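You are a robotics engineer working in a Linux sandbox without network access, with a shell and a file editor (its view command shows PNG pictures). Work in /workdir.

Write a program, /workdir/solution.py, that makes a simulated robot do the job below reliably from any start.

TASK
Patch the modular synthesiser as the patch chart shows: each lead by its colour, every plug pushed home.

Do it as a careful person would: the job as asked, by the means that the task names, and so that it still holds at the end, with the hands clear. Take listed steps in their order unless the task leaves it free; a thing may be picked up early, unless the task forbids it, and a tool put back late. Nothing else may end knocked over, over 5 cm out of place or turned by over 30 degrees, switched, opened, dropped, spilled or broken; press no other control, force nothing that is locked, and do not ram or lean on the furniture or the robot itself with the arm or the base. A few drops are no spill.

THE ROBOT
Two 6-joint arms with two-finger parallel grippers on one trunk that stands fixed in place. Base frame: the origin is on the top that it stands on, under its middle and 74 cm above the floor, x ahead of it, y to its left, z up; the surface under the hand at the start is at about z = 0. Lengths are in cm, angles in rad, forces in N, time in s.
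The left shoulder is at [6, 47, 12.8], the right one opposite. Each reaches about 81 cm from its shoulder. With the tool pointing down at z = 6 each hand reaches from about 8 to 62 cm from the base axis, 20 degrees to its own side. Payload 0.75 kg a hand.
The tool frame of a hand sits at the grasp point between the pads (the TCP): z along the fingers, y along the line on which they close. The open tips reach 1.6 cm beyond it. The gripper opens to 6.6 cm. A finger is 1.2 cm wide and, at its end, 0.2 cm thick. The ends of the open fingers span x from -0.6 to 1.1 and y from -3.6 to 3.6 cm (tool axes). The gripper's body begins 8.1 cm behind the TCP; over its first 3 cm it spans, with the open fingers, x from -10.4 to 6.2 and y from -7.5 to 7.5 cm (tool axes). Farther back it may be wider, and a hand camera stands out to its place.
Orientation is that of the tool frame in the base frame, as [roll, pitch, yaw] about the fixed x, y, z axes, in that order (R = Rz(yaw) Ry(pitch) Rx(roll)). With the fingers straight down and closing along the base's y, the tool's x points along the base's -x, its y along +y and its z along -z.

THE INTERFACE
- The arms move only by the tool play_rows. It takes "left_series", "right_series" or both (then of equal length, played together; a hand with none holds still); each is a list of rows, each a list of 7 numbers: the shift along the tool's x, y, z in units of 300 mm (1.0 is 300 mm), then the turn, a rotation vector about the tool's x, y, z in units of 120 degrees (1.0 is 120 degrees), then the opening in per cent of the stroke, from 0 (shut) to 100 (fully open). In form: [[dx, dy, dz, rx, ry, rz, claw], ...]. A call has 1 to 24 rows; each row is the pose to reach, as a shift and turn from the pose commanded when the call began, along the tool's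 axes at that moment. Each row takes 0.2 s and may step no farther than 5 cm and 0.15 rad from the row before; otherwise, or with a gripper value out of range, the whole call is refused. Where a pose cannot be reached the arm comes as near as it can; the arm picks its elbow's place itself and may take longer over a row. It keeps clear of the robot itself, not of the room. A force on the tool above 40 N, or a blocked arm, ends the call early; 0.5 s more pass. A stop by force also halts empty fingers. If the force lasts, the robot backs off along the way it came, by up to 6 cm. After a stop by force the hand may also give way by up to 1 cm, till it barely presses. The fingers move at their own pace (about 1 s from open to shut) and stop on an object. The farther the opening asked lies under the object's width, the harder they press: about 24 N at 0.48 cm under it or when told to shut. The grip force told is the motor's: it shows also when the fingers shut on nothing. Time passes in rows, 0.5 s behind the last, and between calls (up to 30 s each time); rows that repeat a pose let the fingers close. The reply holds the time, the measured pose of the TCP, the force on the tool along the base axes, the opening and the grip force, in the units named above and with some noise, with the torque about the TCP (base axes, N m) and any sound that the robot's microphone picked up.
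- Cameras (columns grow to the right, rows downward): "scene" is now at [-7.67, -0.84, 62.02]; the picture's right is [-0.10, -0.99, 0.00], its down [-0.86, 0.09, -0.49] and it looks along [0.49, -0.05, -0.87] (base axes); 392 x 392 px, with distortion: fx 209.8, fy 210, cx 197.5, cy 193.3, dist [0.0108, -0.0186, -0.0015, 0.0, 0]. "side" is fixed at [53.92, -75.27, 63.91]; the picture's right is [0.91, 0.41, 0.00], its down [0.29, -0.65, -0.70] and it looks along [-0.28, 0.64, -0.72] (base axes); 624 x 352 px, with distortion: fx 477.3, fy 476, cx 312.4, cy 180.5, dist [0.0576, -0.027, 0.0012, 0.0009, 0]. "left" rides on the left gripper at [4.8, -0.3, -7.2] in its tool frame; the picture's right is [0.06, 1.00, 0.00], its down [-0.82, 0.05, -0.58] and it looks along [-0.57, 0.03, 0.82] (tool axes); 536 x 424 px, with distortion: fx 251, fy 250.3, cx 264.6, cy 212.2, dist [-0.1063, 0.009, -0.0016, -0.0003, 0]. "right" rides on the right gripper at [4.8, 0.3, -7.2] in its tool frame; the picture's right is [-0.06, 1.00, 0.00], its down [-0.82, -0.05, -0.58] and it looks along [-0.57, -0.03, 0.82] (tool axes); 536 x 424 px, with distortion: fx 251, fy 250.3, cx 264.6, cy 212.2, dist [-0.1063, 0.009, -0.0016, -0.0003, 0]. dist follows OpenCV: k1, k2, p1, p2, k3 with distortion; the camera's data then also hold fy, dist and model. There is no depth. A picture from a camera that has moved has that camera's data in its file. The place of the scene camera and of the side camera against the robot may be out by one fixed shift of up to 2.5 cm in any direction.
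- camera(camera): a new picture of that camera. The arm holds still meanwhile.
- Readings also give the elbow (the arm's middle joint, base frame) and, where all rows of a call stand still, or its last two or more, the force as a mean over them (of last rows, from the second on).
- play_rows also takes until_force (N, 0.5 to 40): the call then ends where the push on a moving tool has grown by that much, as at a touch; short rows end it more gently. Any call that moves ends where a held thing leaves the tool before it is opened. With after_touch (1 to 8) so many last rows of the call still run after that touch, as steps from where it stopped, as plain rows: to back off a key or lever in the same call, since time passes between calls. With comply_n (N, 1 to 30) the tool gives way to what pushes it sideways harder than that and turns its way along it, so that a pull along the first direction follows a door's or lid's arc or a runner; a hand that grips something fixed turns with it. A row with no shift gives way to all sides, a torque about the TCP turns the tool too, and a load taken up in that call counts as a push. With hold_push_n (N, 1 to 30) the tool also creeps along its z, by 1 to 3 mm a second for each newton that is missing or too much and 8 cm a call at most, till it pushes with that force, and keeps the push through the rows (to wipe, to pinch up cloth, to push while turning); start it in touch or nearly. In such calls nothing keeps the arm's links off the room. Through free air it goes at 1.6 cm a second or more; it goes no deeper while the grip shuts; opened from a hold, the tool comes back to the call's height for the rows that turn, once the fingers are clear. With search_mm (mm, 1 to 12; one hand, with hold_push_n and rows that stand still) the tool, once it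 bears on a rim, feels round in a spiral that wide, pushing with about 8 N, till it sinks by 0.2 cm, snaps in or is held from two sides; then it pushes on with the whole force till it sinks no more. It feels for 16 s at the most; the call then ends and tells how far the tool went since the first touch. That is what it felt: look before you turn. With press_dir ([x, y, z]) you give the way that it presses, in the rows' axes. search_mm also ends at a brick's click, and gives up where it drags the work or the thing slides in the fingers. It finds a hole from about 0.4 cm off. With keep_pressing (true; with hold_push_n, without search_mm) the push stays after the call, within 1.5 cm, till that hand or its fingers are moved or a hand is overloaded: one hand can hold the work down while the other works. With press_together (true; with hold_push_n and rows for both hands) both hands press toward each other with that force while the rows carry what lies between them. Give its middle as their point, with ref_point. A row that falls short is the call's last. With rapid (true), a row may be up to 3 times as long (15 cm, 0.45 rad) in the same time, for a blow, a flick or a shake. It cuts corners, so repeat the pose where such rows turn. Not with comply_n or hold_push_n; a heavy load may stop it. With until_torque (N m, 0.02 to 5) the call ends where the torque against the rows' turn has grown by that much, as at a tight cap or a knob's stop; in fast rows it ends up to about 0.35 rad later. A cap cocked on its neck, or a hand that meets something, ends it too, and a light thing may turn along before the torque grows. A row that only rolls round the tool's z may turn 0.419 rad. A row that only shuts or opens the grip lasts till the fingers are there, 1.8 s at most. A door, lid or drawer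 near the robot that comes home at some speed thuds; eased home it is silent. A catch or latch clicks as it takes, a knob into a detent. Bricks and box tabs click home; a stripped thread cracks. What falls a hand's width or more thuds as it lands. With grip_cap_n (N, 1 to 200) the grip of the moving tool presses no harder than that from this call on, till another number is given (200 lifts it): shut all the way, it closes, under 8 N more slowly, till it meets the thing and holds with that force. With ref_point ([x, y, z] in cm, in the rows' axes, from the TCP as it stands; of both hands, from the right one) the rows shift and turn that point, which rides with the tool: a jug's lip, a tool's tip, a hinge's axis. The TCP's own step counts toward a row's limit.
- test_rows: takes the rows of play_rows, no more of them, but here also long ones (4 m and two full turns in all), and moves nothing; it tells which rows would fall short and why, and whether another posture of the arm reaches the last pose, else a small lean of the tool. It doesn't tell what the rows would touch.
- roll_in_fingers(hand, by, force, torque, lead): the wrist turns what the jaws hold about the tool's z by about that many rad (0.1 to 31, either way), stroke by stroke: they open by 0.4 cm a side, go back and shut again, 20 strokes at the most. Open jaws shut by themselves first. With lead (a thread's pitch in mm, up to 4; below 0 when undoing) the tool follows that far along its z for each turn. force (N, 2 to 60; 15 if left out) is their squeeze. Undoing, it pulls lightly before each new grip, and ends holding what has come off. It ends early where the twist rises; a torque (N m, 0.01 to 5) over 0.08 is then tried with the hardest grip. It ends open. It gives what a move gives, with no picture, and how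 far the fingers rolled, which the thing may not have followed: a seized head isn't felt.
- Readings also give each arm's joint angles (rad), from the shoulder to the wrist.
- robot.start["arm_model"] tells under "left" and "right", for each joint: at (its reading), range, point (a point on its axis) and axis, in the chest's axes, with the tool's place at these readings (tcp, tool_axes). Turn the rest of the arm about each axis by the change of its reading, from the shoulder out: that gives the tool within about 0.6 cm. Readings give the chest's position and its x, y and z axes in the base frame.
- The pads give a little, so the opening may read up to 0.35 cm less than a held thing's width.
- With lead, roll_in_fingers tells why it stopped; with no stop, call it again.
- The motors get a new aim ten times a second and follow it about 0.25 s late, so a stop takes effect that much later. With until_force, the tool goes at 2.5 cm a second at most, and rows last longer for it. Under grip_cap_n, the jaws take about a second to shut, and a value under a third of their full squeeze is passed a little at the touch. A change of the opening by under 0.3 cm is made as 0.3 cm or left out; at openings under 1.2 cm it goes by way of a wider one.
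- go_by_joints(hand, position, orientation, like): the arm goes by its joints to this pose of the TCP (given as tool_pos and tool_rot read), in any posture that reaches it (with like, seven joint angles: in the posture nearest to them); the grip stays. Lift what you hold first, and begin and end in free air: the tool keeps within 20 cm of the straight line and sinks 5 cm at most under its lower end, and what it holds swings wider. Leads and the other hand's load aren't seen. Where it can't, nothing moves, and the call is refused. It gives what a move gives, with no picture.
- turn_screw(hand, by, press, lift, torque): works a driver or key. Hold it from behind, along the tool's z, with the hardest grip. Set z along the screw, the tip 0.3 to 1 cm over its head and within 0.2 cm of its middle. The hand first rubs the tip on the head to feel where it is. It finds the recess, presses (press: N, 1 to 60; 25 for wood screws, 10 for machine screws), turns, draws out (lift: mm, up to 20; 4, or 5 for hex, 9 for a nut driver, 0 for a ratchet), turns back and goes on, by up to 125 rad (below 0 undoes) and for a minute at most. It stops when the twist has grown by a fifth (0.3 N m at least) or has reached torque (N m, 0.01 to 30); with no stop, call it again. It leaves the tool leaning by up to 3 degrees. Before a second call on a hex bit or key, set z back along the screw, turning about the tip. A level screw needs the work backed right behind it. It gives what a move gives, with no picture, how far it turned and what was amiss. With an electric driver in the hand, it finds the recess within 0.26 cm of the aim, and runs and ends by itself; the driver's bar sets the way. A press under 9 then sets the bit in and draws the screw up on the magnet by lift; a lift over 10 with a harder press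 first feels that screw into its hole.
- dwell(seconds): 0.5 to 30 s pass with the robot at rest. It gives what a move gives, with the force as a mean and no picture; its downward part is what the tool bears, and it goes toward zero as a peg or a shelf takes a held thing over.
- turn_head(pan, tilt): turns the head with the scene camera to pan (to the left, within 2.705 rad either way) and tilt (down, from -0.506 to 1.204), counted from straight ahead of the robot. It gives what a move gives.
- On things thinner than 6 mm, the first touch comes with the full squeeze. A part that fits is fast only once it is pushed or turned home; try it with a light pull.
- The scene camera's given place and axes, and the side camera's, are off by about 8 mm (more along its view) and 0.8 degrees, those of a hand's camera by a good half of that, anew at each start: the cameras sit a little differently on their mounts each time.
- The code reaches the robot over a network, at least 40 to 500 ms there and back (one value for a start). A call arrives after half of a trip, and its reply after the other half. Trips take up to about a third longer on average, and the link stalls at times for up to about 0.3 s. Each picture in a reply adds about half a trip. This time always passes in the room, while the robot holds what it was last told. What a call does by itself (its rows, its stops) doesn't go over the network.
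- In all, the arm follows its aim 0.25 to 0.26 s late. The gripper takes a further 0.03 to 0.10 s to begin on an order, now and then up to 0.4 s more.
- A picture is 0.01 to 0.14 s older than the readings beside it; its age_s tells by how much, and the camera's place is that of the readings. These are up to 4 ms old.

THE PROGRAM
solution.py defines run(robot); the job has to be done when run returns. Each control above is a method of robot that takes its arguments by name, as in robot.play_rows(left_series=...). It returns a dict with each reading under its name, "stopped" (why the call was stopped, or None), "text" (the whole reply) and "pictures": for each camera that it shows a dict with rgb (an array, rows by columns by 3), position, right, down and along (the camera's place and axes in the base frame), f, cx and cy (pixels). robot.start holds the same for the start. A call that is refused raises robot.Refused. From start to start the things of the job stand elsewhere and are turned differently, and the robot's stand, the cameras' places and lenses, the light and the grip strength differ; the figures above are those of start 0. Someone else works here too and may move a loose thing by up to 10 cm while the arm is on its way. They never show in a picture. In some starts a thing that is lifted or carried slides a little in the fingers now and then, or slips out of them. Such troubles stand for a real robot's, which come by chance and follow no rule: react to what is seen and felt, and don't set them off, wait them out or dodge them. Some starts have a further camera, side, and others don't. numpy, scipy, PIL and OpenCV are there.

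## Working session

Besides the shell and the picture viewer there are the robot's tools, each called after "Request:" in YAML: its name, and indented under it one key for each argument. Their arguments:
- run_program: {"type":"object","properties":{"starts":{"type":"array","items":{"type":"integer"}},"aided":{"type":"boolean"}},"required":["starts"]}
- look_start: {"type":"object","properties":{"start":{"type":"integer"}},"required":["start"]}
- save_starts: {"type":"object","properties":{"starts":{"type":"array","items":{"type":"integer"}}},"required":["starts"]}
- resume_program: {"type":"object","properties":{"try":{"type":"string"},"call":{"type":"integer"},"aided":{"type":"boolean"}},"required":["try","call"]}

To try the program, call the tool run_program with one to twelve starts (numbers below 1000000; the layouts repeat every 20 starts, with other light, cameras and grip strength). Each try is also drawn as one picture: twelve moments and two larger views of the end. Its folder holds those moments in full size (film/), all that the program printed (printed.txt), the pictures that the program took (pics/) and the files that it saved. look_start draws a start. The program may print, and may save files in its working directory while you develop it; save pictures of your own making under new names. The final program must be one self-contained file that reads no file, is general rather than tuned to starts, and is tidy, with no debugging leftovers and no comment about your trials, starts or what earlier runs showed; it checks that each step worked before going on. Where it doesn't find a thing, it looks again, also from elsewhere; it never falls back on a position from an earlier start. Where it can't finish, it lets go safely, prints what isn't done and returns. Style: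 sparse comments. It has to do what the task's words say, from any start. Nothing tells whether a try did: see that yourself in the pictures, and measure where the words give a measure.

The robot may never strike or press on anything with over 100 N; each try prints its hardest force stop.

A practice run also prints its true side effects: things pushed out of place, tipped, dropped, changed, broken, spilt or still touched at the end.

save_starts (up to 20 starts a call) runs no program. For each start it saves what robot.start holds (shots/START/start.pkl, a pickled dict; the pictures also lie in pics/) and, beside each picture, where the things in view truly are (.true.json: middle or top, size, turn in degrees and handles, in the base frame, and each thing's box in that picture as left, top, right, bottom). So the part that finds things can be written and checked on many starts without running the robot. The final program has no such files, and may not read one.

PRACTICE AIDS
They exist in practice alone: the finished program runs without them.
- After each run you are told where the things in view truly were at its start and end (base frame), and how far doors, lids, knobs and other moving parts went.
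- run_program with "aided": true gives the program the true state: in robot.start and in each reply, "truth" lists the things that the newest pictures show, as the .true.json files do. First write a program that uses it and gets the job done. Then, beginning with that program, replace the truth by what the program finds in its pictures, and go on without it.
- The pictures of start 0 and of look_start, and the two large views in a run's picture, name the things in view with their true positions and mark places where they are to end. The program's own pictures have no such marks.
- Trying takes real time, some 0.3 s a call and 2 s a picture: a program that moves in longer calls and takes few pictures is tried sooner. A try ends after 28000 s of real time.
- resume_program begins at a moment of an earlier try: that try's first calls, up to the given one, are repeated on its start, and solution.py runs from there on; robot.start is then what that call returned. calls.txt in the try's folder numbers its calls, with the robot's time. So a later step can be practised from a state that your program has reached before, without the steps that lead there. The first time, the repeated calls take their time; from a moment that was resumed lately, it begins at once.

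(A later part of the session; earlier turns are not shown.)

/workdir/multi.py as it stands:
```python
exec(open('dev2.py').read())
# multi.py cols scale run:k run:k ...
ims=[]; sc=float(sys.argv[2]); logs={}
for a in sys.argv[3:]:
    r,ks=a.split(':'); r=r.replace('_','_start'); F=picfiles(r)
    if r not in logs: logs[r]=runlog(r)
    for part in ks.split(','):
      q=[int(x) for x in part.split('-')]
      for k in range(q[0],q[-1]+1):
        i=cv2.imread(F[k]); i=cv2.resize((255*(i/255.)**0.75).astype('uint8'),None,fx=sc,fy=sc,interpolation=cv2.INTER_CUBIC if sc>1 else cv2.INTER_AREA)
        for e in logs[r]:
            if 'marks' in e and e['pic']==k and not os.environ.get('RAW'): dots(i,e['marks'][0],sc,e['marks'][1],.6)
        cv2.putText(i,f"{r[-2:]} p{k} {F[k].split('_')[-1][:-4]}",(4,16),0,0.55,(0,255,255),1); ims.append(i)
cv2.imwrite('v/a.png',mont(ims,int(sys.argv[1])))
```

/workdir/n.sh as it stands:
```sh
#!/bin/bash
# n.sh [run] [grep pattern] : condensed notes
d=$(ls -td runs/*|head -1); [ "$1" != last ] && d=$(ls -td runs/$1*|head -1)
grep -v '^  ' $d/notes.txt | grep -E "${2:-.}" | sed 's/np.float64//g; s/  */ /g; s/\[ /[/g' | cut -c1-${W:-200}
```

Request:
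run_program:
  starts: [57,58,59,68,73,81,64,67,72,75,76,70]
  aided: true

```text
start 57: the program ran to its end; ended at 865 s after 608 calls; force stops 0; side effects: none; picture: runs/030_start57/film.png
truly, at the start (base frame, cm): red synth lead middle [20.1, 14.1, 0.2]; red plug middle [15.2, 20.4, 0.5], turned 52.0 degrees; red plug middle [13.0, 17.5, 0.5], turned 52.0 degrees; yellow synth lead middle [19.3, -21.1, 0.2]; yellow plug middle [14.4, -14.9, 0.5], turned 51.0 degrees; yellow plug middle [12.1, -17.7, 0.5], turned 51.0 degrees; blue synth lead middle [46.1, 34.3, 0.2]; blue plug middle [38.2, 33.2, 0.5], turned 112.0 degrees; blue plug middle [39.6, 29.8, 0.5], turned 112.0 degrees; green synth lead middle [30.2, -35.5, 0.2]; green plug middle [22.9, -32.5, 0.5], turned 81.0 degrees; green plug middle [22.3, -36.0, 0.5], turned 81.0 degrees; purple synth lead middle [48.9, 20.3, 0.2]; purple plug middle [41.0, 20.1, 0.5], turned 104.0 degrees; purple plug middle [41.9, 16.6, 0.5], turned 104.0 degrees; modular synthesiser middle [29.1, -3.1, 3.1], turned -93.0 degrees
truly, at the end (base frame, cm): red synth lead middle [27.7, 7.0, 8.1]; red plug middle [29.5, 4.5, 6.1], turned 173.0 degrees; red plug middle [29.7, 9.6, 6.1], turned 100.0 degrees; yellow synth lead middle [30.1, 5.1, 12.0]; yellow plug middle [25.5, 9.8, 6.1], turned 62.0 degrees; yellow plug middle [29.2, -0.6, 6.1], turned 97.0 degrees; blue synth lead middle [27.0, -2.0, 11.5]; blue plug middle [29.0, -5.7, 6.1], turned -171.0 degrees; blue plug middle [25.3, 4.7, 6.1], turned 23.0 degrees; green synth lead middle [23.9, -9.2, 11.4]; green plug middle [28.7, -10.7, 6.1], turned 138.0 degrees; green plug middle [24.8, -5.4, 6.1], turned -15.0 degrees;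 purple synth lead middle [26.2, -5.0, 13.1]; purple plug middle [25.0, -0.4, 6.1], turned 94.0 degrees; purple plug middle [24.5, -10.5, 6.1], turned 97.0 degrees; teal block middle [37.1, -47.8, 3.8], turned -93.0 degrees
Setback: the plug is not home.
All leads are patched.

start 58: the program ran to its end; ended at 796 s after 539 calls; force stops 0; side effects: none; picture: runs/030_start58/film.png
truly, at the start (base frame, cm): red synth lead middle [31.1, 27.0, 0.2]; red plug middle [23.8, 30.2, 0.5], turned 80.0 degrees; red plug middle [23.2, 26.6, 0.5], turned 80.0 degrees; yellow synth lead middle [17.6, -9.7, 0.2]; yellow plug middle [10.1, -7.3, 0.5], turned 85.0 degrees; yellow plug middle [9.8, -10.9, 0.5], turned 85.0 degrees; blue synth lead middle [45.1, 39.1, 0.2]; blue plug middle [37.2, 38.2, 0.5], turned 110.0 degrees; blue plug middle [38.4, 34.8, 0.5], turned 110.0 degrees; green synth lead middle [47.4, -24.0, 0.2]; green plug middle [40.4, -23.4, 0.5], turned 86.0 degrees; purple synth lead middle [55.8, 11.4, 0.2]; purple plug middle [50.2, 16.4, 0.5], turned 63.0 degrees; purple plug middle [48.0, 13.7, 0.5], turned 63.0 degrees; modular synthesiser middle [34.3, 2.9, 3.1], turned -88.0 degrees; patch chart middle [61.0, -13.3, 13.3], turned -93.0 degrees
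truly, at the end (base frame, cm): red synth lead middle [33.8, 13.3, 13.7]; red plug middle [34.2, 10.5, 6.1], turned -169.0 degrees; red plug middle [34.0, 15.6, 6.1], turned 9.0 degrees; yellow synth lead middle [31.9, 10.5, 13.3]; yellow plug middle [29.8, 15.5, 6.1], turned 83.0 degrees; yellow plug middle [34.3, 5.5, 6.1], turned 66.0 degrees; blue synth lead middle [31.0, 4.7, 12.9]; blue plug middle [34.5, 0.4, 6.1], turned -171.0 degrees; blue plug middle [30.0, 10.4, 6.1], turned 9.0 degrees; green synth lead middle [34.7, -2.8, 12.8]; green plug middle [30.3, 0.3, 6.1], turned 66.0 degrees; green plug middle [34.7, -4.7, 6.1], turned 82.0 degrees; purple synth lead middle [29.7, 0.5, 13.2]; purple plug middle [30.5, -4.8, 6.1], turned 175.0 degrees; purple plug middle [30.1, 5.3, 6.1], turned 13.0 degrees; teal block middle [37.1, -42.8, 3.8], turned -93.0 degrees
All leads are patched.

start 59: the program ran to its end; ended at 763 s after 516 calls; force stops 0; side effects: none; picture: runs/030_start59/film.png
truly, at the start (base frame, cm): red synth lead middle [15.8, 16.5, 0.2]; red plug middle [8.4, 13.6, 0.5], turned 124.0 degrees; red plug middle [10.4, 10.7, 0.5], turned 124.0 degrees; yellow synth lead middle [41.7, -24.4, 0.2]; yellow plug middle [33.8, -25.0, 0.5], turned 107.0 degrees; yellow plug middle [34.9, -28.4, 0.5], turned 109.0 degrees; blue synth lead middle [38.5, 23.1, 0.2]; blue plug middle [33.2, 29.0, 0.5], turned 55.0 degrees; blue plug middle [31.2, 26.0, 0.5], turned 55.0 degrees; green synth lead middle [50.4, -25.1, 2.2]; green plug middle [43.2, -23.2, 0.5], turned 99.0 degrees; green plug middle [43.5, -28.8, 0.5], turned 111.0 degrees; purple synth lead middle [52.7, 16.9, 0.2]; purple plug middle [47.3,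 22.7, 0.5], turned 56.0 degrees; purple plug middle [45.3, 19.7, 0.5], turned 56.0 degrees; modular synthesiser middle [36.0, -2.7, 3.1], turned -87.0 degrees
truly, at the end (base frame, cm): red synth lead middle [34.2, 7.9, 13.5]; red plug middle [35.7, 4.9, 6.1], turned -177.0 degrees; red plug middle [35.4, 10.0, 6.1], turned 29.0 degrees; yellow synth lead middle [33.8, 4.7, 13.3]; yellow plug middle [31.2, 9.7, 6.1], turned 86.0 degrees; yellow plug middle [35.9, -0.2, 6.1], turned 74.0 degrees; blue synth lead middle [33.3, -1.1, 9.3]; blue plug middle [36.2, -5.2, 6.1], turned 178.0 degrees; blue plug middle [31.5, 4.7, 6.1], turned 43.0 degrees; green synth lead middle [35.8, -6.8, 13.1]; green plug middle [36.5, -10.3, 6.1], turned -130.0 degrees; green plug middle [32.0, -5.5, 6.1], turned -41.0 degrees; purple synth lead middle [30.8, -5.4, 13.0]; purple plug middle [32.3, -10.5, 6.1], turned 177.0 degrees; purple plug middle [31.7, -0.4, 6.1], turned 31.0 degrees; teal block middle [37.1, -47.8, 3.8], turned -93.0 degrees
All leads are patched.

start 68: the program ran to its end; ended at 805 s after 613 calls; force stops 1, the hardest at 40 N; side effects: none; picture: runs/030_start68/film.png
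truly, at the start (base frame, cm): red synth lead middle [21.0, 21.7, 0.2]; red plug middle [13.7, 18.5, 0.5], turned 127.0 degrees; red plug middle [15.9, 15.6, 0.5], turned 127.0 degrees; yellow synth lead middle [22.3, -21.7, 0.2]; yellow plug middle [14.4, -21.4, 0.5], turned 101.0 degrees; yellow plug middle [15.1, -24.9, 0.5], turned 101.0 degrees; blue synth lead middle [34.9, 32.0, 0.2]; blue plug middle [27.4, 29.6, 0.5], turned 121.0 degrees; blue plug middle [29.2, 26.5, 0.5], turned 121.0 degrees; green synth lead middle [42.2, -32.4, 0.2]; green plug middle [35.2, -28.9, 0.5], turned 86.0 degrees; green plug middle [35.0, -32.5, 0.5], turned 86.0 degrees; purple synth lead middle [56.2, 16.0, 0.2]; purple plug middle [48.8, 18.6, 0.5], turned 84.0 degrees; purple plug middle [48.4, 15.0, 0.5], turned 84.0 degrees; modular synthesiser middle [32.9, -1.2, 3.1], turned -89.0 degrees
truly, at the end (base frame, cm): red synth lead middle [36.4, 9.0, 11.7]; red plug middle [32.9, 11.5, 6.1], turned 83.0 degrees; red plug middle [32.9, 6.4, 6.1], turned 101.0 degrees; yellow synth lead middle [29.6, 5.5, 10.1]; yellow plug middle [33.0, 1.3, 6.1], turned 142.0 degrees; yellow plug middle [28.7, 11.4, 6.1], turned 0.0 degrees; blue synth lead middle [30.9, 1.5, 13.2]; blue plug middle [33.0, -3.8, 6.1], turned 176.0 degrees; blue plug middle [28.7, 6.3, 6.1], turned -154.0 degrees; green synth lead middle [31.0, -6.5, 13.4]; green plug middle [33.1, -8.9, 6.1], turned 140.0 degrees; green plug middle [28.8, -3.8, 6.1], turned -30.0 degrees; purple synth lead middle [30.0, -3.7, 13.3]; purple plug middle [28.8, 1.2, 6.1], turned 82.0 degrees; purple plug middle [28.9, -8.9, 6.1], turned 101.0 degrees; teal block middle [37.1, -47.8, 3.8], turned -93.0 degrees
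Setback: a move was cut short: stopped in row 1 (left hand): the force on the tool passed its limit at 40 N (the readings are from after the stop); the commanded pose is now the measured one.
Setback: the plug sits badly in the fingers.
All leads are patched.

start 73: the program ran to its end; ended at 1504 s after 980 calls; force stops 0; side effects: synth green lead a is still touched; picture: runs/030_start73/film.png
truly, at the start (base frame, cm): red synth lead middle [33.2, 24.3, 0.2]; red plug middle [25.3, 24.8, 0.5], turned 100.0 degrees; red plug middle [25.9, 21.2, 0.5], turned 100.0 degrees; yellow synth lead middle [27.0, -16.8, 0.2]; yellow plug middle [19.6, -14.2, 0.5], turned 84.0 degrees; yellow plug middle [19.2, -17.8, 0.5], turned 84.0 degrees; blue synth lead middle [36.2, 29.4, 0.2]; blue plug middle [28.6, 31.5, 0.5], turned 88.0 degrees; blue plug middle [28.5, 27.9, 0.5], turned 88.0 degrees; green synth lead middle [38.5, -33.3, 0.2]; green plug middle [30.9, -31.4, 0.5], turned 89.0 degrees; green plug middle [30.8, -35.0, 0.5], turned 89.0 degrees; purple synth lead middle [50.6, 17.9, 0.2]; purple plug middle [43.3, 21.0, 0.5], turned 80.0 degrees; purple plug middle [42.7, 17.5, 0.5], turned 80.0 degrees; modular synthesiser middle [36.6, -3.4, 3.1], turned -98.0 degrees
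truly, at the end (base frame, cm): red synth lead middle [41.5, 6.6, 11.2]; red plug middle [38.5, 10.0, 6.1], turned 113.0 degrees; red plug middle [37.1, 5.1, 6.1], turned 62.0 degrees; yellow synth lead middle [37.0, 6.6, 12.5]; yellow plug middle [35.8, 0.2, 6.1], turned 165.0 degrees; yellow plug middle [34.4, 11.1, 6.1], turned 29.0 degrees; blue synth lead middle [33.3, 0.5, 12.4]; blue plug middle [34.5, -4.7, 6.1], turned 166.0 degrees; blue plug middle [33.1, 6.2, 6.1], turned 63.0 degrees; green synth lead middle [16.2, -3.1, 35.2]; green plug middle [20.6, -7.0, 40.2], turned -136.0 degrees; green plug middle [16.2, -3.4, 25.2], turned 134.0 degrees; purple synth lead middle [50.6, 17.9, 0.2]; purple plug middle [43.3, 21.0, 0.5], turned 80.0 degrees; purple plug middle [42.7, 17.5, 0.5], turned 80.0 degrees; modular synthesiser middle [35.0, -2.3, 3.1], turned -105.0 degrees
Setback: the hanging plug has got away.
Setback: the hanging plug has got away.
Setback: the hanging plug has got away.
Setback: the plug is not where it was.
Setback: no plug hangs where it can be taken.
Setback: no plug hangs where it can be taken.
Setback: the hanging plug has got away.
Setback: the hanging plug has got away.
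Setback: the held plug is not made out.
Setback: the held plug is not made out.
Setback: the held plug is not made out.
Setback: no plug hangs where it can be taken.
Setback: no plug hangs where it can be taken.
Setback: no plug hangs where it can be taken.
Setback: no plug hangs where it can be taken.
RuntimeError: too many setbacks

start 81: the program ran to its end; ended at 1065 s after 627 calls; force stops 0; side effects: none; picture: runs/030_start81/film.png
truly, at the start (base frame, cm): red synth lead middle [40.8, 23.0, 0.2]; red plug middle [33.0, 21.4, 0.5], turned 115.0 degrees; red plug middle [34.6, 18.1, 0.5], turned 115.0 degrees; yellow synth lead middle [19.8, -18.8, 0.2]; yellow plug middle [12.2, -20.9, 0.5], turned 119.0 degrees; yellow plug middle [14.0, -24.1, 0.5], turned 119.0 degrees; blue synth lead middle [32.4, 20.8, 0.6]; blue plug middle [24.9, 22.9, 0.5], turned 86.0 degrees; blue plug middle [24.6, 19.3, 0.5], turned 86.0 degrees; green synth lead middle [47.2, -33.1, 0.2]; green plug middle [42.7, -29.2, 0.5], turned 73.0 degrees; green plug middle [41.6, -32.7, 0.5], turned 73.0 degrees; purple synth lead middle [57.2, 17.1, 0.2]; purple plug middle [49.4, 18.1, 0.5], turned 96.0 degrees; purple plug middle [49.7, 14.6, 0.5], turned 95.0 degrees; modular synthesiser middle [32.6, -3.9, 3.1], turned -102.0 degrees
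truly, at the end (base frame, cm): red synth lead middle [38.2, 5.9, 12.2]; red plug middle [35.4, 8.3, 6.1], turned 94.0 degrees; red plug middle [34.5, 3.3, 6.1], turned 98.0 degrees; yellow synth lead middle [30.5, 4.0, 8.2]; yellow plug middle [33.6, -1.7, 6.1], turned 104.0 degrees; yellow plug middle [31.3, 9.1, 6.1], turned -1.0 degrees; blue synth lead middle [29.4, -1.6, 9.9]; blue plug middle [30.4, 4.1, 6.1], turned -119.0 degrees; blue plug middle [32.6, -6.6, 6.1], turned -8.0 degrees; green synth lead middle [31.9, -9.2, 11.7]; green plug middle [28.5, -5.9, 6.1], turned 59.0 degrees; green plug middle [31.7, -11.7, 6.1], turned 81.0 degrees; purple synth lead middle [27.7, -5.7, 13.1]; purple plug middle [27.6, -10.9, 6.1], turned -172.0 degrees; purple plug middle [29.4, -0.9, 6.1], turned 53.0 degrees; teal block middle [37.1, -47.8, 3.8], turned -93.0 degrees
All leads are patched.

start 64: the program ran to its end; ended at 1015 s after 590 calls; force stops 0; side effects: none; picture: runs/030_start64/film.png
truly, at the start (base frame, cm): red synth lead middle [24.7, 7.5, 0.2]; red plug middle [19.1, 13.1, 0.5], turned 59.0 degrees; red plug middle [17.2, 10.0, 0.5], turned 59.0 degrees; yellow synth lead middle [16.6, -20.0, 0.2]; yellow plug middle [10.6, -14.9, 0.5], turned 62.0 degrees; yellow plug middle [8.9, -18.1, 0.5], turned 62.0 degrees; blue synth lead middle [49.4, 27.9, 0.2]; blue plug middle [41.5, 28.9, 0.5], turned 96.0 degrees; blue plug middle [41.9, 25.3, 0.5], turned 96.0 degrees; green synth lead middle [42.7, -33.5, 0.2]; green plug middle [34.9, -32.1, 0.5], turned 93.0 degrees; green plug middle [35.1, -35.7, 0.5], turned 93.0 degrees; purple synth lead middle [56.6, 13.9, 0.2]; purple plug middle [50.2, 18.5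, 0.5], turned 68.0 degrees; purple plug middle [48.8, 15.2, 0.5], turned 68.0 degrees; modular synthesiser middle [32.4, -3.7, 3.1], turned -97.0 degrees
truly, at the end (base frame, cm): red synth lead middle [32.6, 6.9, 13.1]; red plug middle [33.5, 3.9, 6.1], turned -137.0 degrees; red plug middle [34.2, 8.9, 6.1], turned 98.0 degrees; yellow synth lead middle [31.1, 4.4, 13.3]; yellow plug middle [30.0, 9.5, 6.1], turned 84.0 degrees; yellow plug middle [32.9, -1.2, 6.1], turned 79.0 degrees; blue synth lead middle [30.5, -1.4, 13.2]; blue plug middle [32.3, -6.2, 6.1], turned -172.0 degrees; blue plug middle [29.4, 4.4, 6.1], turned 45.0 degrees; green synth lead middle [32.6, -8.1, 12.5]; green plug middle [28.1, -5.7, 6.1], turned 82.0 degrees; green plug middle [31.6, -11.2, 6.1], turned 75.0 degrees; purple synth lead middle [29.7, -5.8, 13.1]; purple plug middle [28.7, -0.6, 6.1], turned 92.0 degrees; purple plug middle [27.5, -10.7, 6.1], turned 78.0 degrees; teal block middle [37.1, -47.8, 3.8], turned -93.0 degrees
Setback: the plug sits badly in the fingers.
All leads are patched.

start 67: the program ran to its end; ended at 885 s after 569 calls; force stops 0; side effects: none; picture: runs/030_start67/film.png
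truly, at the start (base frame, cm): red synth lead middle [23.1, 18.6, 0.2]; red plug middle [15.7, 21.7, 0.5], turned 81.0 degrees; red plug middle [15.2, 18.1, 0.5], turned 81.0 degrees; yellow synth lead middle [18.8, -17.3, 0.2]; yellow plug middle [13.2, -11.4, 0.5], turned 71.0 degrees; yellow plug middle [12.0, -14.8, 0.5], turned 71.0 degrees; blue synth lead middle [33.5, 32.7, 0.2]; blue plug middle [25.7, 33.8, 0.5], turned 95.0 degrees; blue plug middle [26.0, 30.2, 0.5], turned 95.0 degrees; green synth lead middle [38.8, -30.1, 0.2]; green plug middle [31.1, -31.6, 0.5], turned 114.0 degrees; green plug middle [32.5, -34.9, 0.5], turned 114.0 degrees; purple synth lead middle [50.7, 17.6, 0.2]; purple plug middle [44.2, 22.1, 0.5], turned 68.0 degrees; purple plug middle [42.8, 18.8, 0.5], turned 68.0 degrees; modular synthesiser middle [31.7, -2.6, 3.1], turned -105.0 degrees
truly, at the end (base frame, cm): red synth lead middle [34.0, 7.6, 13.7]; red plug middle [33.8, 4.7, 6.1], turned 169.0 degrees; red plug middle [35.1, 9.6, 6.1], turned 13.0 degrees; yellow synth lead middle [32.1, 4.7, 13.3]; yellow plug middle [31.0, 10.7, 6.1], turned 48.0 degrees; yellow plug middle [32.5, -0.2, 6.1], turned 83.0 degrees; blue synth lead middle [29.3, 0.1, 8.6]; blue plug middle [31.2, -5.1, 6.1], turned -158.0 degrees; blue plug middle [29.7, 5.8, 6.1], turned 32.0 degrees; green synth lead middle [30.9, -7.1, 12.8]; green plug middle [27.1, -4.0, 6.1], turned 89.0 degrees; green plug middle [29.9, -10.0, 6.1], turned 59.0 degrees; purple synth lead middle [29.4, -4.2, 12.7]; purple plug middle [28.4, 0.9, 6.1], turned 106.0 degrees; purple plug middle [25.8, -8.9, 6.1], turned 86.0 degrees; teal block middle [37.1, -47.8, 3.8], turned -93.0 degrees
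Setback: the plug is not home.
All leads are patched.

start 72: the program ran to its end; ended at 854 s after 558 calls; force stops 0; side effects: none; picture: runs/030_start72/film.png
truly, at the start (base frame, cm): red synth lead middle [33.9, 18.3, 0.2]; red plug middle [26.6, 21.4, 0.5], turned 80.0 degrees; red plug middle [26.0, 17.9, 0.5], turned 80.0 degrees; yellow synth lead middle [18.6, -19.3, 0.2]; yellow plug middle [10.7, -21.0, 0.5], turned 129.0 degrees; yellow plug middle [13.0, -23.8, 0.5], turned 129.0 degrees; blue synth lead middle [51.2, 31.4, 0.2]; blue plug middle [43.3, 31.3, 0.5], turned 104.0 degrees; blue plug middle [44.1, 27.8, 0.5], turned 104.0 degrees; green synth lead middle [35.1, -29.9, 0.2]; green plug middle [27.3, -28.8, 0.5], turned 95.0 degrees; green plug middle [27.6, -32.4, 0.5], turned 95.0 degrees; purple synth lead middle [56.2, 16.7, 0.2]; purple plug middle [49.5, 20.9, 0.5], turned 71.0 degrees; purple plug middle [48.3, 17.5, 0.5], turned 71.0 degrees; modular synthesiser middle [30.6, -2.9, 3.1], turned -113.0 degrees
truly, at the end (base frame, cm): red synth lead middle [31.9, 8.5, 9.7]; red plug middle [33.7, 4.1, 6.1], turned 166.0 degrees; red plug middle [35.7, 8.8, 6.1], turned 10.0 degrees; yellow synth lead middle [31.3, 5.4, 13.2]; yellow plug middle [31.7, -0.6, 6.1], turned 133.0 degrees; yellow plug middle [31.8, 10.4, 6.1], turned -61.0 degrees; blue synth lead middle [30.1, 0.0, 13.3]; blue plug middle [29.8, 5.7, 6.1], turned 82.0 degrees; blue plug middle [29.7, -5.3, 6.1], turned 78.0 degrees; green synth lead middle [25.5, -8.0, 13.0]; green plug middle [27.8, -10.0, 6.1], turned 134.0 degrees; green plug middle [25.9, -3.7, 6.1], turned -6.0 degrees; purple synth lead middle [26.6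, -3.4, 13.4]; purple plug middle [27.8, 1.0, 6.1], turned 86.0 degrees; purple plug middle [23.9, -8.3, 6.1], turned 99.0 degrees; teal block middle [37.1, -47.8, 3.8], turned -93.0 degrees
All leads are patched.

start 75: the program ran to its end; ended at 1266 s after 703 calls; force stops 0; side effects: synth purple lead a is still touched; picture: runs/030_start75/film.png
truly, at the start (base frame, cm): red synth lead middle [25.0, 9.7, 0.2]; red plug middle [18.4, 14.1, 0.5], turned 70.0 degrees; red plug middle [17.2, 10.7, 0.5], turned 70.0 degrees; yellow synth lead middle [21.4, -21.4, 0.2]; yellow plug middle [15.1, -16.6, 0.5], turned 65.0 degrees; yellow plug middle [13.6, -19.8, 0.5], turned 65.0 degrees; blue synth lead middle [36.9, 26.2, 0.2]; blue plug middle [29.4, 28.7, 0.5], turned 85.0 degrees; blue plug middle [29.1, 25.1, 0.5], turned 85.0 degrees; green synth lead middle [34.3, -36.0, 0.2]; green plug middle [28.3, -30.9, 0.5], turned 62.0 degrees; green plug middle [26.6, -34.0, 0.5], turned 62.0 degrees; purple synth lead middle [51.6, 22.1, 0.2]; purple plug middle [43.7, 22.5, 0.5], turned 100.0 degrees; purple plug middle [44.3, 18.9, 0.5], turned 100.0 degrees; modular synthesiser middle [35.7, -3.9, 3.1], turned -78.0 degrees
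truly, at the end (base frame, cm): red synth lead middle [33.7, 5.0, 7.6]; red plug middle [34.6, 3.7, 6.1], turned 162.0 degrees; red plug middle [33.6, 8.7, 6.1], turned 140.0 degrees; yellow synth lead middle [32.5, 3.6, 13.3]; yellow plug middle [29.5, 7.9, 6.1], turned 103.0 degrees; yellow plug middle [35.5, -1.2, 6.1], turned 72.0 degrees; blue synth lead middle [34.4, -1.8, 13.2]; blue plug middle [30.4, 2.9, 6.1], turned 134.0 degrees; blue plug middle [36.5, -6.2, 6.1], turned 16.0 degrees; green synth lead middle [16.3, -4.8, 0.7]; green plug middle [13.3, -13.0, 0.8], turned 173.0 degrees; green plug middle [27.1, -6.4, 0.5], turned -110.0 degrees; purple synth lead middle [17.9, -1.1, 33.1]; purple plug middle [20.4, -6.9, 37.2], turned -104.0 degrees; purple plug middle [18.8, -0.9, 20.9], turned -6.0 degrees; modular synthesiser middle [35.9, -3.8, 3.1], turned -79.0 degrees
Setback: no plug hangs where it can be taken.
Setback: no plug hangs where it can be taken.
Setback: no plug hangs where it can be taken.
Setback: no plug hangs where it can be taken.
Setback: no plug hangs where it can be taken.
Setback: no plug hangs where it can be taken.
Setback: no plug hangs where it can be taken.
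Setback: no plug hangs where it can be taken.
Setback: no plug hangs where it can be taken.
Setback: no plug hangs where it can be taken.
Setback: no plug hangs where it can be taken.
Setback: no plug hangs where it can be taken.
Setback: the hanging plug has got away.
Setback: the held plug is not made out.
Setback: the hanging plug has got away.
RuntimeError: too many setbacks

start 76: the program ran to its end; ended at 749 s after 562 calls; force stops 0; side effects: none; picture: runs/030_start76/film.png
truly, at the start (base frame, cm): red synth lead middle [28.6, 19.1, 0.2]; red plug middle [21.9, 23.3, 0.5], turned 71.0 degrees; red plug middle [20.7, 19.9, 0.5], turned 71.0 degrees; yellow synth lead middle [23.6, -17.9, 0.2]; yellow plug middle [15.8, -15.7, 0.5], turned 103.0 degrees; yellow plug middle [16.6, -19.2, 0.5], turned 103.0 degrees; blue synth lead middle [47.6, 26.0, 0.2]; blue plug middle [40.4, 28.9, 0.5], turned 77.0 degrees; blue plug middle [39.6, 25.4, 0.5], turned 77.0 degrees; green synth lead middle [32.0, -32.1, 0.2]; green plug middle [24.6, -29.5, 0.5], turned 84.0 degrees; green plug middle [24.2, -33.1, 0.5], turned 84.0 degrees; purple synth lead middle [54.3, 21.0, 0.2]; purple plug middle [46.8, 23.4, 0.5], turned 85.0 degrees; purple plug middle [46.5, 19.8, 0.5], turned 85.0 degrees; modular synthesiser middle [34.7, -2.4, 3.1], turned -114.0 degrees
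truly, at the end (base frame, cm): red synth lead middle [37.7, 7.9, 13.4]; red plug middle [37.9, 4.6, 6.1], turned -177.0 degrees; red plug middle [39.9, 9.3, 6.1], turned 7.0 degrees; yellow synth lead middle [35.7, 4.9, 13.3]; yellow plug middle [36.0, 10.9, 6.1], turned 53.0 degrees; yellow plug middle [35.8, -0.1, 6.1], turned 76.0 degrees; blue synth lead middle [32.3, 0.6, 12.8]; blue plug middle [33.8, -4.7, 6.1], turned -171.0 degrees; blue plug middle [34.0, 6.3, 6.1], turned 16.0 degrees; green synth lead middle [30.5, -6.1, 13.6]; green plug middle [31.8, -9.4, 6.1], turned 118.0 degrees; green plug middle [29.9, -3.0, 6.1], turned -17.0 degrees; purple synth lead middle [29.1, -2.5, 13.2]; purple plug middle [27.9, -7.7, 6.1], turned 176.0 degrees; purple plug middle [32.0, 1.6, 6.1], turned 14.0 degrees; teal block middle [37.1, -47.8, 3.8], turned -93.0 degrees
All leads are patched.

start 70: the program ran to its end; ended at 853 s after 611 calls; force stops 0; side effects: none; picture: runs/030_start70/film.png
truly, at the start (base frame, cm): red synth lead middle [19.5, 20.1, 0.3]; red plug middle [11.5, 19.7, 0.5], turned 106.0 degrees; red plug middle [12.5, 16.3, 0.5], turned 106.0 degrees; yellow synth lead middle [34.5, -15.9, 0.3]; yellow plug middle [27.1, -18.6, 0.5], turned 123.0 degrees; yellow plug middle [29.1, -21.6, 0.5], turned 123.0 degrees; blue synth lead middle [43.3, 34.2, 0.2]; blue plug middle [37.3, 39.4, 0.5], turned 62.0 degrees; blue plug middle [35.6, 36.2, 0.5], turned 62.0 degrees; green synth lead middle [40.3, -26.8, 0.2]; green plug middle [32.5, -25.8, 0.5], turned 96.0 degrees; green plug middle [32.9, -29.4, 0.5], turned 96.0 degrees; purple synth lead middle [52.3, 22.3, 0.2]; purple plug middle [45.7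, 26.6, 0.5], turned 70.0 degrees; purple plug middle [44.5, 23.2, 0.5], turned 70.0 degrees; modular synthesiser middle [31.2, 3.6, 3.1], turned -85.0 degrees
truly, at the end (base frame, cm): red synth lead middle [33.9, 13.2, 12.3]; red plug middle [30.5, 16.2, 6.1], turned 103.0 degrees; red plug middle [30.9, 11.1, 6.1], turned 34.0 degrees; yellow synth lead middle [28.1, 11.0, 13.3]; yellow plug middle [26.3, 15.8, 6.1], turned 135.0 degrees; yellow plug middle [31.3, 6.0, 6.1], turned 88.0 degrees; blue synth lead middle [28.5, 5.3, 13.1]; blue plug middle [31.7, 1.0, 6.1], turned 178.0 degrees; blue plug middle [26.7, 10.8, 6.1], turned 58.0 degrees; green synth lead middle [29.6, -2.2, 13.5]; green plug middle [32.1, -4.1, 6.1], turned 140.0 degrees; green plug middle [27.5, 0.6, 6.1], turned -6.0 degrees; purple synth lead middle [28.1, 0.8, 13.4]; purple plug middle [27.1, 5.7, 6.1], turned 99.0 degrees; purple plug middle [27.9, -4.4, 6.1], turned 85.0 degrees; teal block middle [37.1, -42.8, 3.8], turned -93.0 degrees
Setback: the plug sits badly in the fingers.
All leads are patched.
```

```bash
cd /workdir; W=190 ./n.sh 030_start75 'pinch|SETBACK|CHECK|taken|axes' | sed -n '24,75p'
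```

```text
[165 p54] CHECKPOINT yellow t 310.4
[169 p54] CHECKPOINT over (2, 0) t 321.2
[199 p61] CHECKPOINT yellow t 366.1
[201 p61] CHECKPOINT over (0, 1) t 374.6
[223 p66] CHECKPOINT yellow t 406.4
[227 p68] pinch left 1 0
[233 p70] pinched 0.85 [0.1 -1.7 13.4] [0. -0.33 0.23]
[234 p70] CHECKPOINT blue t 431.0
[245 p75] axes 58.98 60.84 [0.72 0.38 0.58]
[250 p77] taken 0.82 [2.09 0. 2.21] 51.3
[250 p77] CHECKPOINT blue t 460.4
[254 p77] CHECKPOINT blue t 471.9
[270 p85] SETBACK no plug hangs where it can be taken
[270 p85] CHECKPOINT blue t 492.5
[286 p93] SETBACK no plug hangs where it can be taken
[286 p93] CHECKPOINT blue t 512.7
[302 p101] SETBACK no plug hangs where it can be taken
[309 p102] CHECKPOINT blue t 555.5
[313 p104] pinch left 1 10
[320 p106] pinched 0.84 [2.1 -1.7 7.3] [0.39 -0.22 0.37]
[321 p106] CHECKPOINT blue t 586.1
[330 p110] axes 45.97 73.22 [0.77 -0.01 0.64]
[335 p112] taken 0.84 [1.99 0. 2.44] 50.44
[335 p112] CHECKPOINT blue t 611.5
[339 p112] CHECKPOINT blue t 622.5
[349 p117] axes -42.67 58.06 [0.72 -0.39 0.57]
[356 p120] taken 0.84 [1.57 0. 2.03] 51.11
[356 p120] CHECKPOINT blue t 648.4
[360 p120] CHECKPOINT over (3, 0) t 659.3
[383 p125] CHECKPOINT blue t 690.5
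[386 p125] CHECKPOINT over (1, 1) t 700.1
[415 p130] CHECKPOINT blue t 745.1
[419 p132] pinch right 1 0
[425 p134] pinched 0.83 [-2.9 -3.6 12.3] [-0.23 -0.24 0.17]
[426 p134] CHECKPOINT green t 770.5
[443 p142] SETBACK no plug hangs where it can be taken
[443 p142] CHECKPOINT green t 797.4
[459 p150] SETBACK no plug hangs where it can be taken
[459 p150] CHECKPOINT green t 818.4
[475 p158] SETBACK no plug hangs where it can be taken
[482 p159] CHECKPOINT green t 861.8
[486 p161] pinch right 1 0
[493 p163] pinched 0.84 [0.1 -1.5 4.3] [0.09 0.01 -0.02]
[494 p163] CHECKPOINT green t 891.3
[511 p171] SETBACK no plug hangs where it can be taken
[511 p171] CHECKPOINT green t 918.5
[527 p179] SETBACK no plug hangs where it can be taken
[527 p179] CHECKPOINT green t 939.5
[543 p187] SETBACK no plug hangs where it can be taken
[550 p188] CHECKPOINT green t 982.6
[554 p190] pinch right 1 0
[561 p192] pinched 0.84 [0.5 2.2 7.3] [0.02 0.02 -0. ]
```

```bash
cd /workdir && W=190 ./n.sh 030_start73 'pinch|SETBACK|CHECK|taken|axes' | grep -v 'over (' | sed -n '14,110p' | cut -c1-90
```

```text
[123 p40] pinched 0.81 [0.1 1.6 6.3] [0.01 0.35 0.16]
[127 p41] CHECKPOINT yellow t 190.9
[138 p46] axes -61.18 55.24 [0.77 0.07 0.63]
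[145 p49] taken 0.81 [1.98 0. 2.33] 50.96
[145 p49] CHECKPOINT yellow t 218.2
[149 p49] CHECKPOINT yellow t 228.2
[159 p54] axes 123.3 52.78 [0.82 0.21 0.53]
[161 p55] SETBACK the hanging plug has got away
[161 p55] CHECKPOINT yellow t 244.5
[173 p61] axes 125.56 50.35 [0.82 0.24 0.52]
[175 p62] SETBACK the hanging plug has got away
[175 p62] CHECKPOINT yellow t 266.6
[187 p68] axes 125.56 50.35 [0.84 0.29 0.46]
[189 p69] SETBACK the hanging plug has got away
[196 p70] CHECKPOINT yellow t 309.2
[200 p72] pinch left 1 0
[204 p74] SETBACK the plug is not where it was
[206 p74] CHECKPOINT yellow t 326.7
[210 p76] pinch left 1 0
[216 p78] pinched 0.84 [-0.6 1.3 -0.2] [0.03 -0.03 0.54]
[217 p78] CHECKPOINT yellow t 348.4
[230 p84] axes 70.51 62.82 [0.75 0.14 0.65]
[237 p87] taken 0.84 [1.72 0. 2.15] 49.74
[237 p87] CHECKPOINT yellow t 381.1
[241 p87] CHECKPOINT yellow t 391.4
[261 p97] SETBACK no plug hangs where it can be taken
[261 p97] CHECKPOINT yellow t 419.9
[273 p103] SETBACK no plug hangs where it can be taken
[280 p104] CHECKPOINT yellow t 452.1
[284 p106] pinch right 1 10
[291 p108] pinched 0.84 [1.1 1.3 4.7] [0.09 -0.02 0.12]
[292 p108] CHECKPOINT yellow t 478.5
[311 p117] axes -46.41 66.43 [0.76 0.02 0.65]
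[318 p120] taken 0.84 [2. -0. 2.34] 49.22
[318 p120] CHECKPOINT yellow t 519.6
[322 p120] CHECKPOINT yellow t 529.9
[332 p125] axes 76.18 55.24 [0.76 0.17 0.63]
[339 p128] taken 0.84 [1.81 0. 2.4 ] 50.32
[339 p128] CHECKPOINT yellow t 552.3
[366 p133] CHECKPOINT yellow t 589.6
[402 p142] CHECKPOINT yellow t 639.2
[406 p144] pinch left 1 0
[412 p146] pinched 0.81 [-1.3 1.2 0.6] [-0.01 -0.14 0.36]
[413 p146] CHECKPOINT blue t 660.3
[426 p152] axes 45.22 63.63 [0.75 0.27 0.6 ]
[431 p154] taken 0.84 [1.98 0. 2.42] 51.5
[431 p154] CHECKPOINT blue t 688.9
[435 p154] CHECKPOINT blue t 699.4
[447 p160] axes -67.33 58.06 [0.74 0.11 0.66]
[449 p161] SETBACK the hanging plug has got away
[449 p161] CHECKPOINT blue t 719.6
[465 p169] axes -61.41 66.43 [0.68 -0.45 0.57]
[474 p173] taken 0.78 [1.96 0. 2.35] 49.9
[474 p173] CHECKPOINT blue t 751.9
[524 p186] CHECKPOINT blue t 813.5
[552 p193] CHECKPOINT blue t 850.1
[556 p195] pinch right 1 0
[562 p197] pinched 0.81 [-1.2 3.2 7.3] [0.06 0.41 0.15]
[563 p197] CHECKPOINT green t 871.4
[580 p205] axes -45.22 63.63 [0.73 -0.35 0.59]
[582 p206] SETBACK the hanging plug has got away
[582 p206] CHECKPOINT green t 900.0
[594 p212] axes -60.22 63.63 [0.73 -0.29 0.62]
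[601 p215] taken 0.84 [1.45 -0. 2.15] 48.77
[601 p215] CHECKPOINT green t 926.3
[605 p215] CHECKPOINT green t 936.6
[613 p219] axes 60.22 63.63 [0.68 0.43 0.59]
[618 p221] taken 0.78 [1.81 0. 2.42] 49.04
[618 p221] CHECKPOINT green t 952.1
[664 p232] CHECKPOINT green t 1009.7
[669 p234] SETBACK the held plug is not made out
[669 p234] CHECKPOINT green t 1019.7
[688 p238] CHECKPOINT green t 1049.1
[692 p238] CHECKPOINT green t 1059.7
[704 p244] axes -65.72 77.71 [0.74 -0.19 0.65]
[711 p247] taken 0.81 [1.89 -0. 2.18] 48.09
[711 p247] CHECKPOINT green t 1081.8
[745 p254] CHECKPOINT green t 1130.1
[751 p256] SETBACK the held plug is not made out
[755 p257] CHECKPOINT green t 1149.2
[773 p261] CHECKPOINT green t 1176.8
[794 p270] axes -47.54 69.24 [0.76 -0.02 0.65]
[803 p274] taken 0.81 [1.78 0. 2.31] 49.02
[803 p274] CHECKPOINT green t 1225.0
[832 p279] CHECKPOINT green t 1265.0
[842 p283] SETBACK the held plug is not made out
[842 p283] CHECKPOINT green t 1280.3
[861 p287] CHECKPOINT green t 1310.3
[865 p287] CHECKPOINT green t 1320.9
[887 p298] SETBACK no plug hangs where it can be taken
[887 p298] CHECKPOINT green t 1349.9
[918 p313] SETBACK no plug hangs where it can be taken
[925 p314] CHECKPOINT green t 1418.8
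[929 p316] pinch right 1 0
[935 p318] pinched 0.84 [0.2 5.7 6.2] [-0.44 0.48 0.18]
[939 p319] CHECKPOINT green t 1448.1
[958 p328] SETBACK no plug hangs where it can be taken
```

```bash
cd /workdir && W=200 ./n.sh 030_start75 'p(7[89]|8[0-5]|13[5-9]|14[0-2])\]' | grep hanging | cut -c1-170; python3 multi.py 4 0.85 030_75:78,80,82,84,135,137,139,141
```

```text
[256 p78] hanging 0.24 [17.66 -0.29 21.92] [-0.06 -0.01 -1. ] 0.4 [([18.3, -1.7, 20.2], 15), ([20.3, -7.1, 36.9], 34)]
[258 p79] hanging 0.24 [17.93 -1.02 22. ] [-0. -0. -1.] 0.31 [([18.3, -1.7, 20.2], 15), ([20.3, -7.1, 36.9], 34)]
[260 p80] hanging 0.24 [18.28 -2.29 20.87] [-0.08 -0.06 -1. ] 0.36 [([18.3, -1.7, 20.2], 15), ([20.3, -7.0, 36.9], 34)]
[262 p81] hanging 0.24 [17.61 -1.36 20.82] [-0.07 -0.05 -1. ] 0.25 [([18.3, -1.7, 20.2], 15), ([20.3, -7.0, 36.9], 34)]
[264 p82] hanging 0.24 [18.45 -2.3 21.81] [-0.07 -0.05 -1. ] 0.24 [([18.3, -1.7, 20.2], 15), ([20.3, -7.0, 36.9], 34)]
[266 p83] hanging 0.24 [18.11 -1.72 21.6 ] [-0.08 -0.04 -1. ] 0.2 [([18.3, -1.7, 20.2], 15), ([20.3, -7.0, 36.9], 34)]
[268 p84] hanging 0.24 [17.95 -0.67 22.44] [0.07 0.01 -1. ] 0.09 [([18.3, -1.7, 20.2], 15), ([20.3, -7.0, 36.9], 34)]
[270 p85] hanging 0.24 [17.98 -0.71 22.42] [0.07 0.01 -1. ] 0.11 [([18.3, -1.7, 20.2], 15), ([20.3, -7.0, 36.9], 34)]
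[429 p135] hanging 0.24 [21.74 0.24 23.89] [0.13 0.07 -0.99] 0.14 [([20.0, -5.9, 41.1], 57), ([22.2, -0.5, 23.4], 15)]
[429 p135] hanging 0.24 [21.74 -0.32 25.07] [0.74 0.21 -0.64] 0.06 [([20.0, -5.9, 41.1], 57), ([22.2, -0.5, 23.4], 15)]
[431 p136] hanging 0.24 [20.15 1.09 23.24] [0.06 0.02 -1. ] 0.31 [([20.0, -5.9, 41.1], 57), ([20.5, 0.7, 23.0], 8)]
[431 p136] hanging 0.24 [19.93 1.5 24.7 ] [0.38 0.11 -0.92] 0.16 [([20.0, -5.9, 41.1], 57), ([20.5, 0.7, 23.0], 8)]
[431 p136] hanging 0.24 [16.25 -1.32 24.94] [-0.11 -0.03 -0.99] 0.18 [([20.0, -5.9, 41.1], 57), ([20.5, 0.7, 23.0], 8)]
[433 p137] hanging 0.24 [19.8 0.95 24.36] [-0.04 -0.05 -1. ] 0.23 [([19.9, -5.9, 41.1], 57), ([20.5, 0.7, 23.0], 8)]
[435 p138] hanging 0.24 [19.81 0.97 24.4 ] [-0.07 -0.08 -0.99] 0.26 [([19.9, -5.9, 41.2], 57), ([20.5, 0.7, 23.0], 8)]
[437 p139] hanging 0.24 [20.73 0.04 24.58] [-0.03 -0.03 -1. ] 0.14 [([19.9, -5.8, 41.2], 57), ([20.5, 0.7, 23.0], 8)]
[439 p140] hanging 0.24 [19.76 1.17 24.26] [-0.1 -0.08 -0.99] 0.14 [([19.9, -5.8, 41.2], 57), ([20.5, 0.7, 23.0], 8)]
[439 p140] hanging 0.24 [20.62 0.17 23.64] [0. 0.01 -1. ] 0.17 [([19.9, -5.8, 41.2], 57), ([20.5, 0.7, 23.0], 8)]
[441 p141] hanging 0.36 [20.48 0.29 24.46] [0.22 0.08 -0.97] 0.17 [([19.9, -5.8, 41.2], 57), ([20.5, 0.7, 23.0], 8)]
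[441 p141] hanging 0.24 [20.75 -0.04 24.27] [0.03 0.01 -1. ] 0.23 [([19.9, -5.8, 41.2], 57), ([20.5, 0.7, 23.0], 8)]
[441 p141] hanging 0.24 [17.86 -0.01 22.75] [-0.05 -0.01 -1. ] 0.18 [([19.9, -5.8, 41.2], 57), ([20.5, 0.7, 23.0], 8)]
[443 p142] hanging 0.36 [20.68 -0.21 24.39] [0.09 0.03 -1. ] 0.17 [([19.9, -5.8, 41.2], 57), ([20.5, 0.7, 23.0], 8)]
[443 p142] hanging 0.24 [20.82 -0.21 24.34] [0.05 0.02 -1. ] 0.17 [([19.9, -5.8, 41.2], 57), ([20.5, 0.7, 23.0], 8)]
[443 p142] hanging 0.24 [17.93 -0.32 22.7 ] [-0.12 -0.03 -0.99] 0.19 [([19.9, -5.8, 41.2], 57), ([20.5, 0.7, 23.0], 8)]
```

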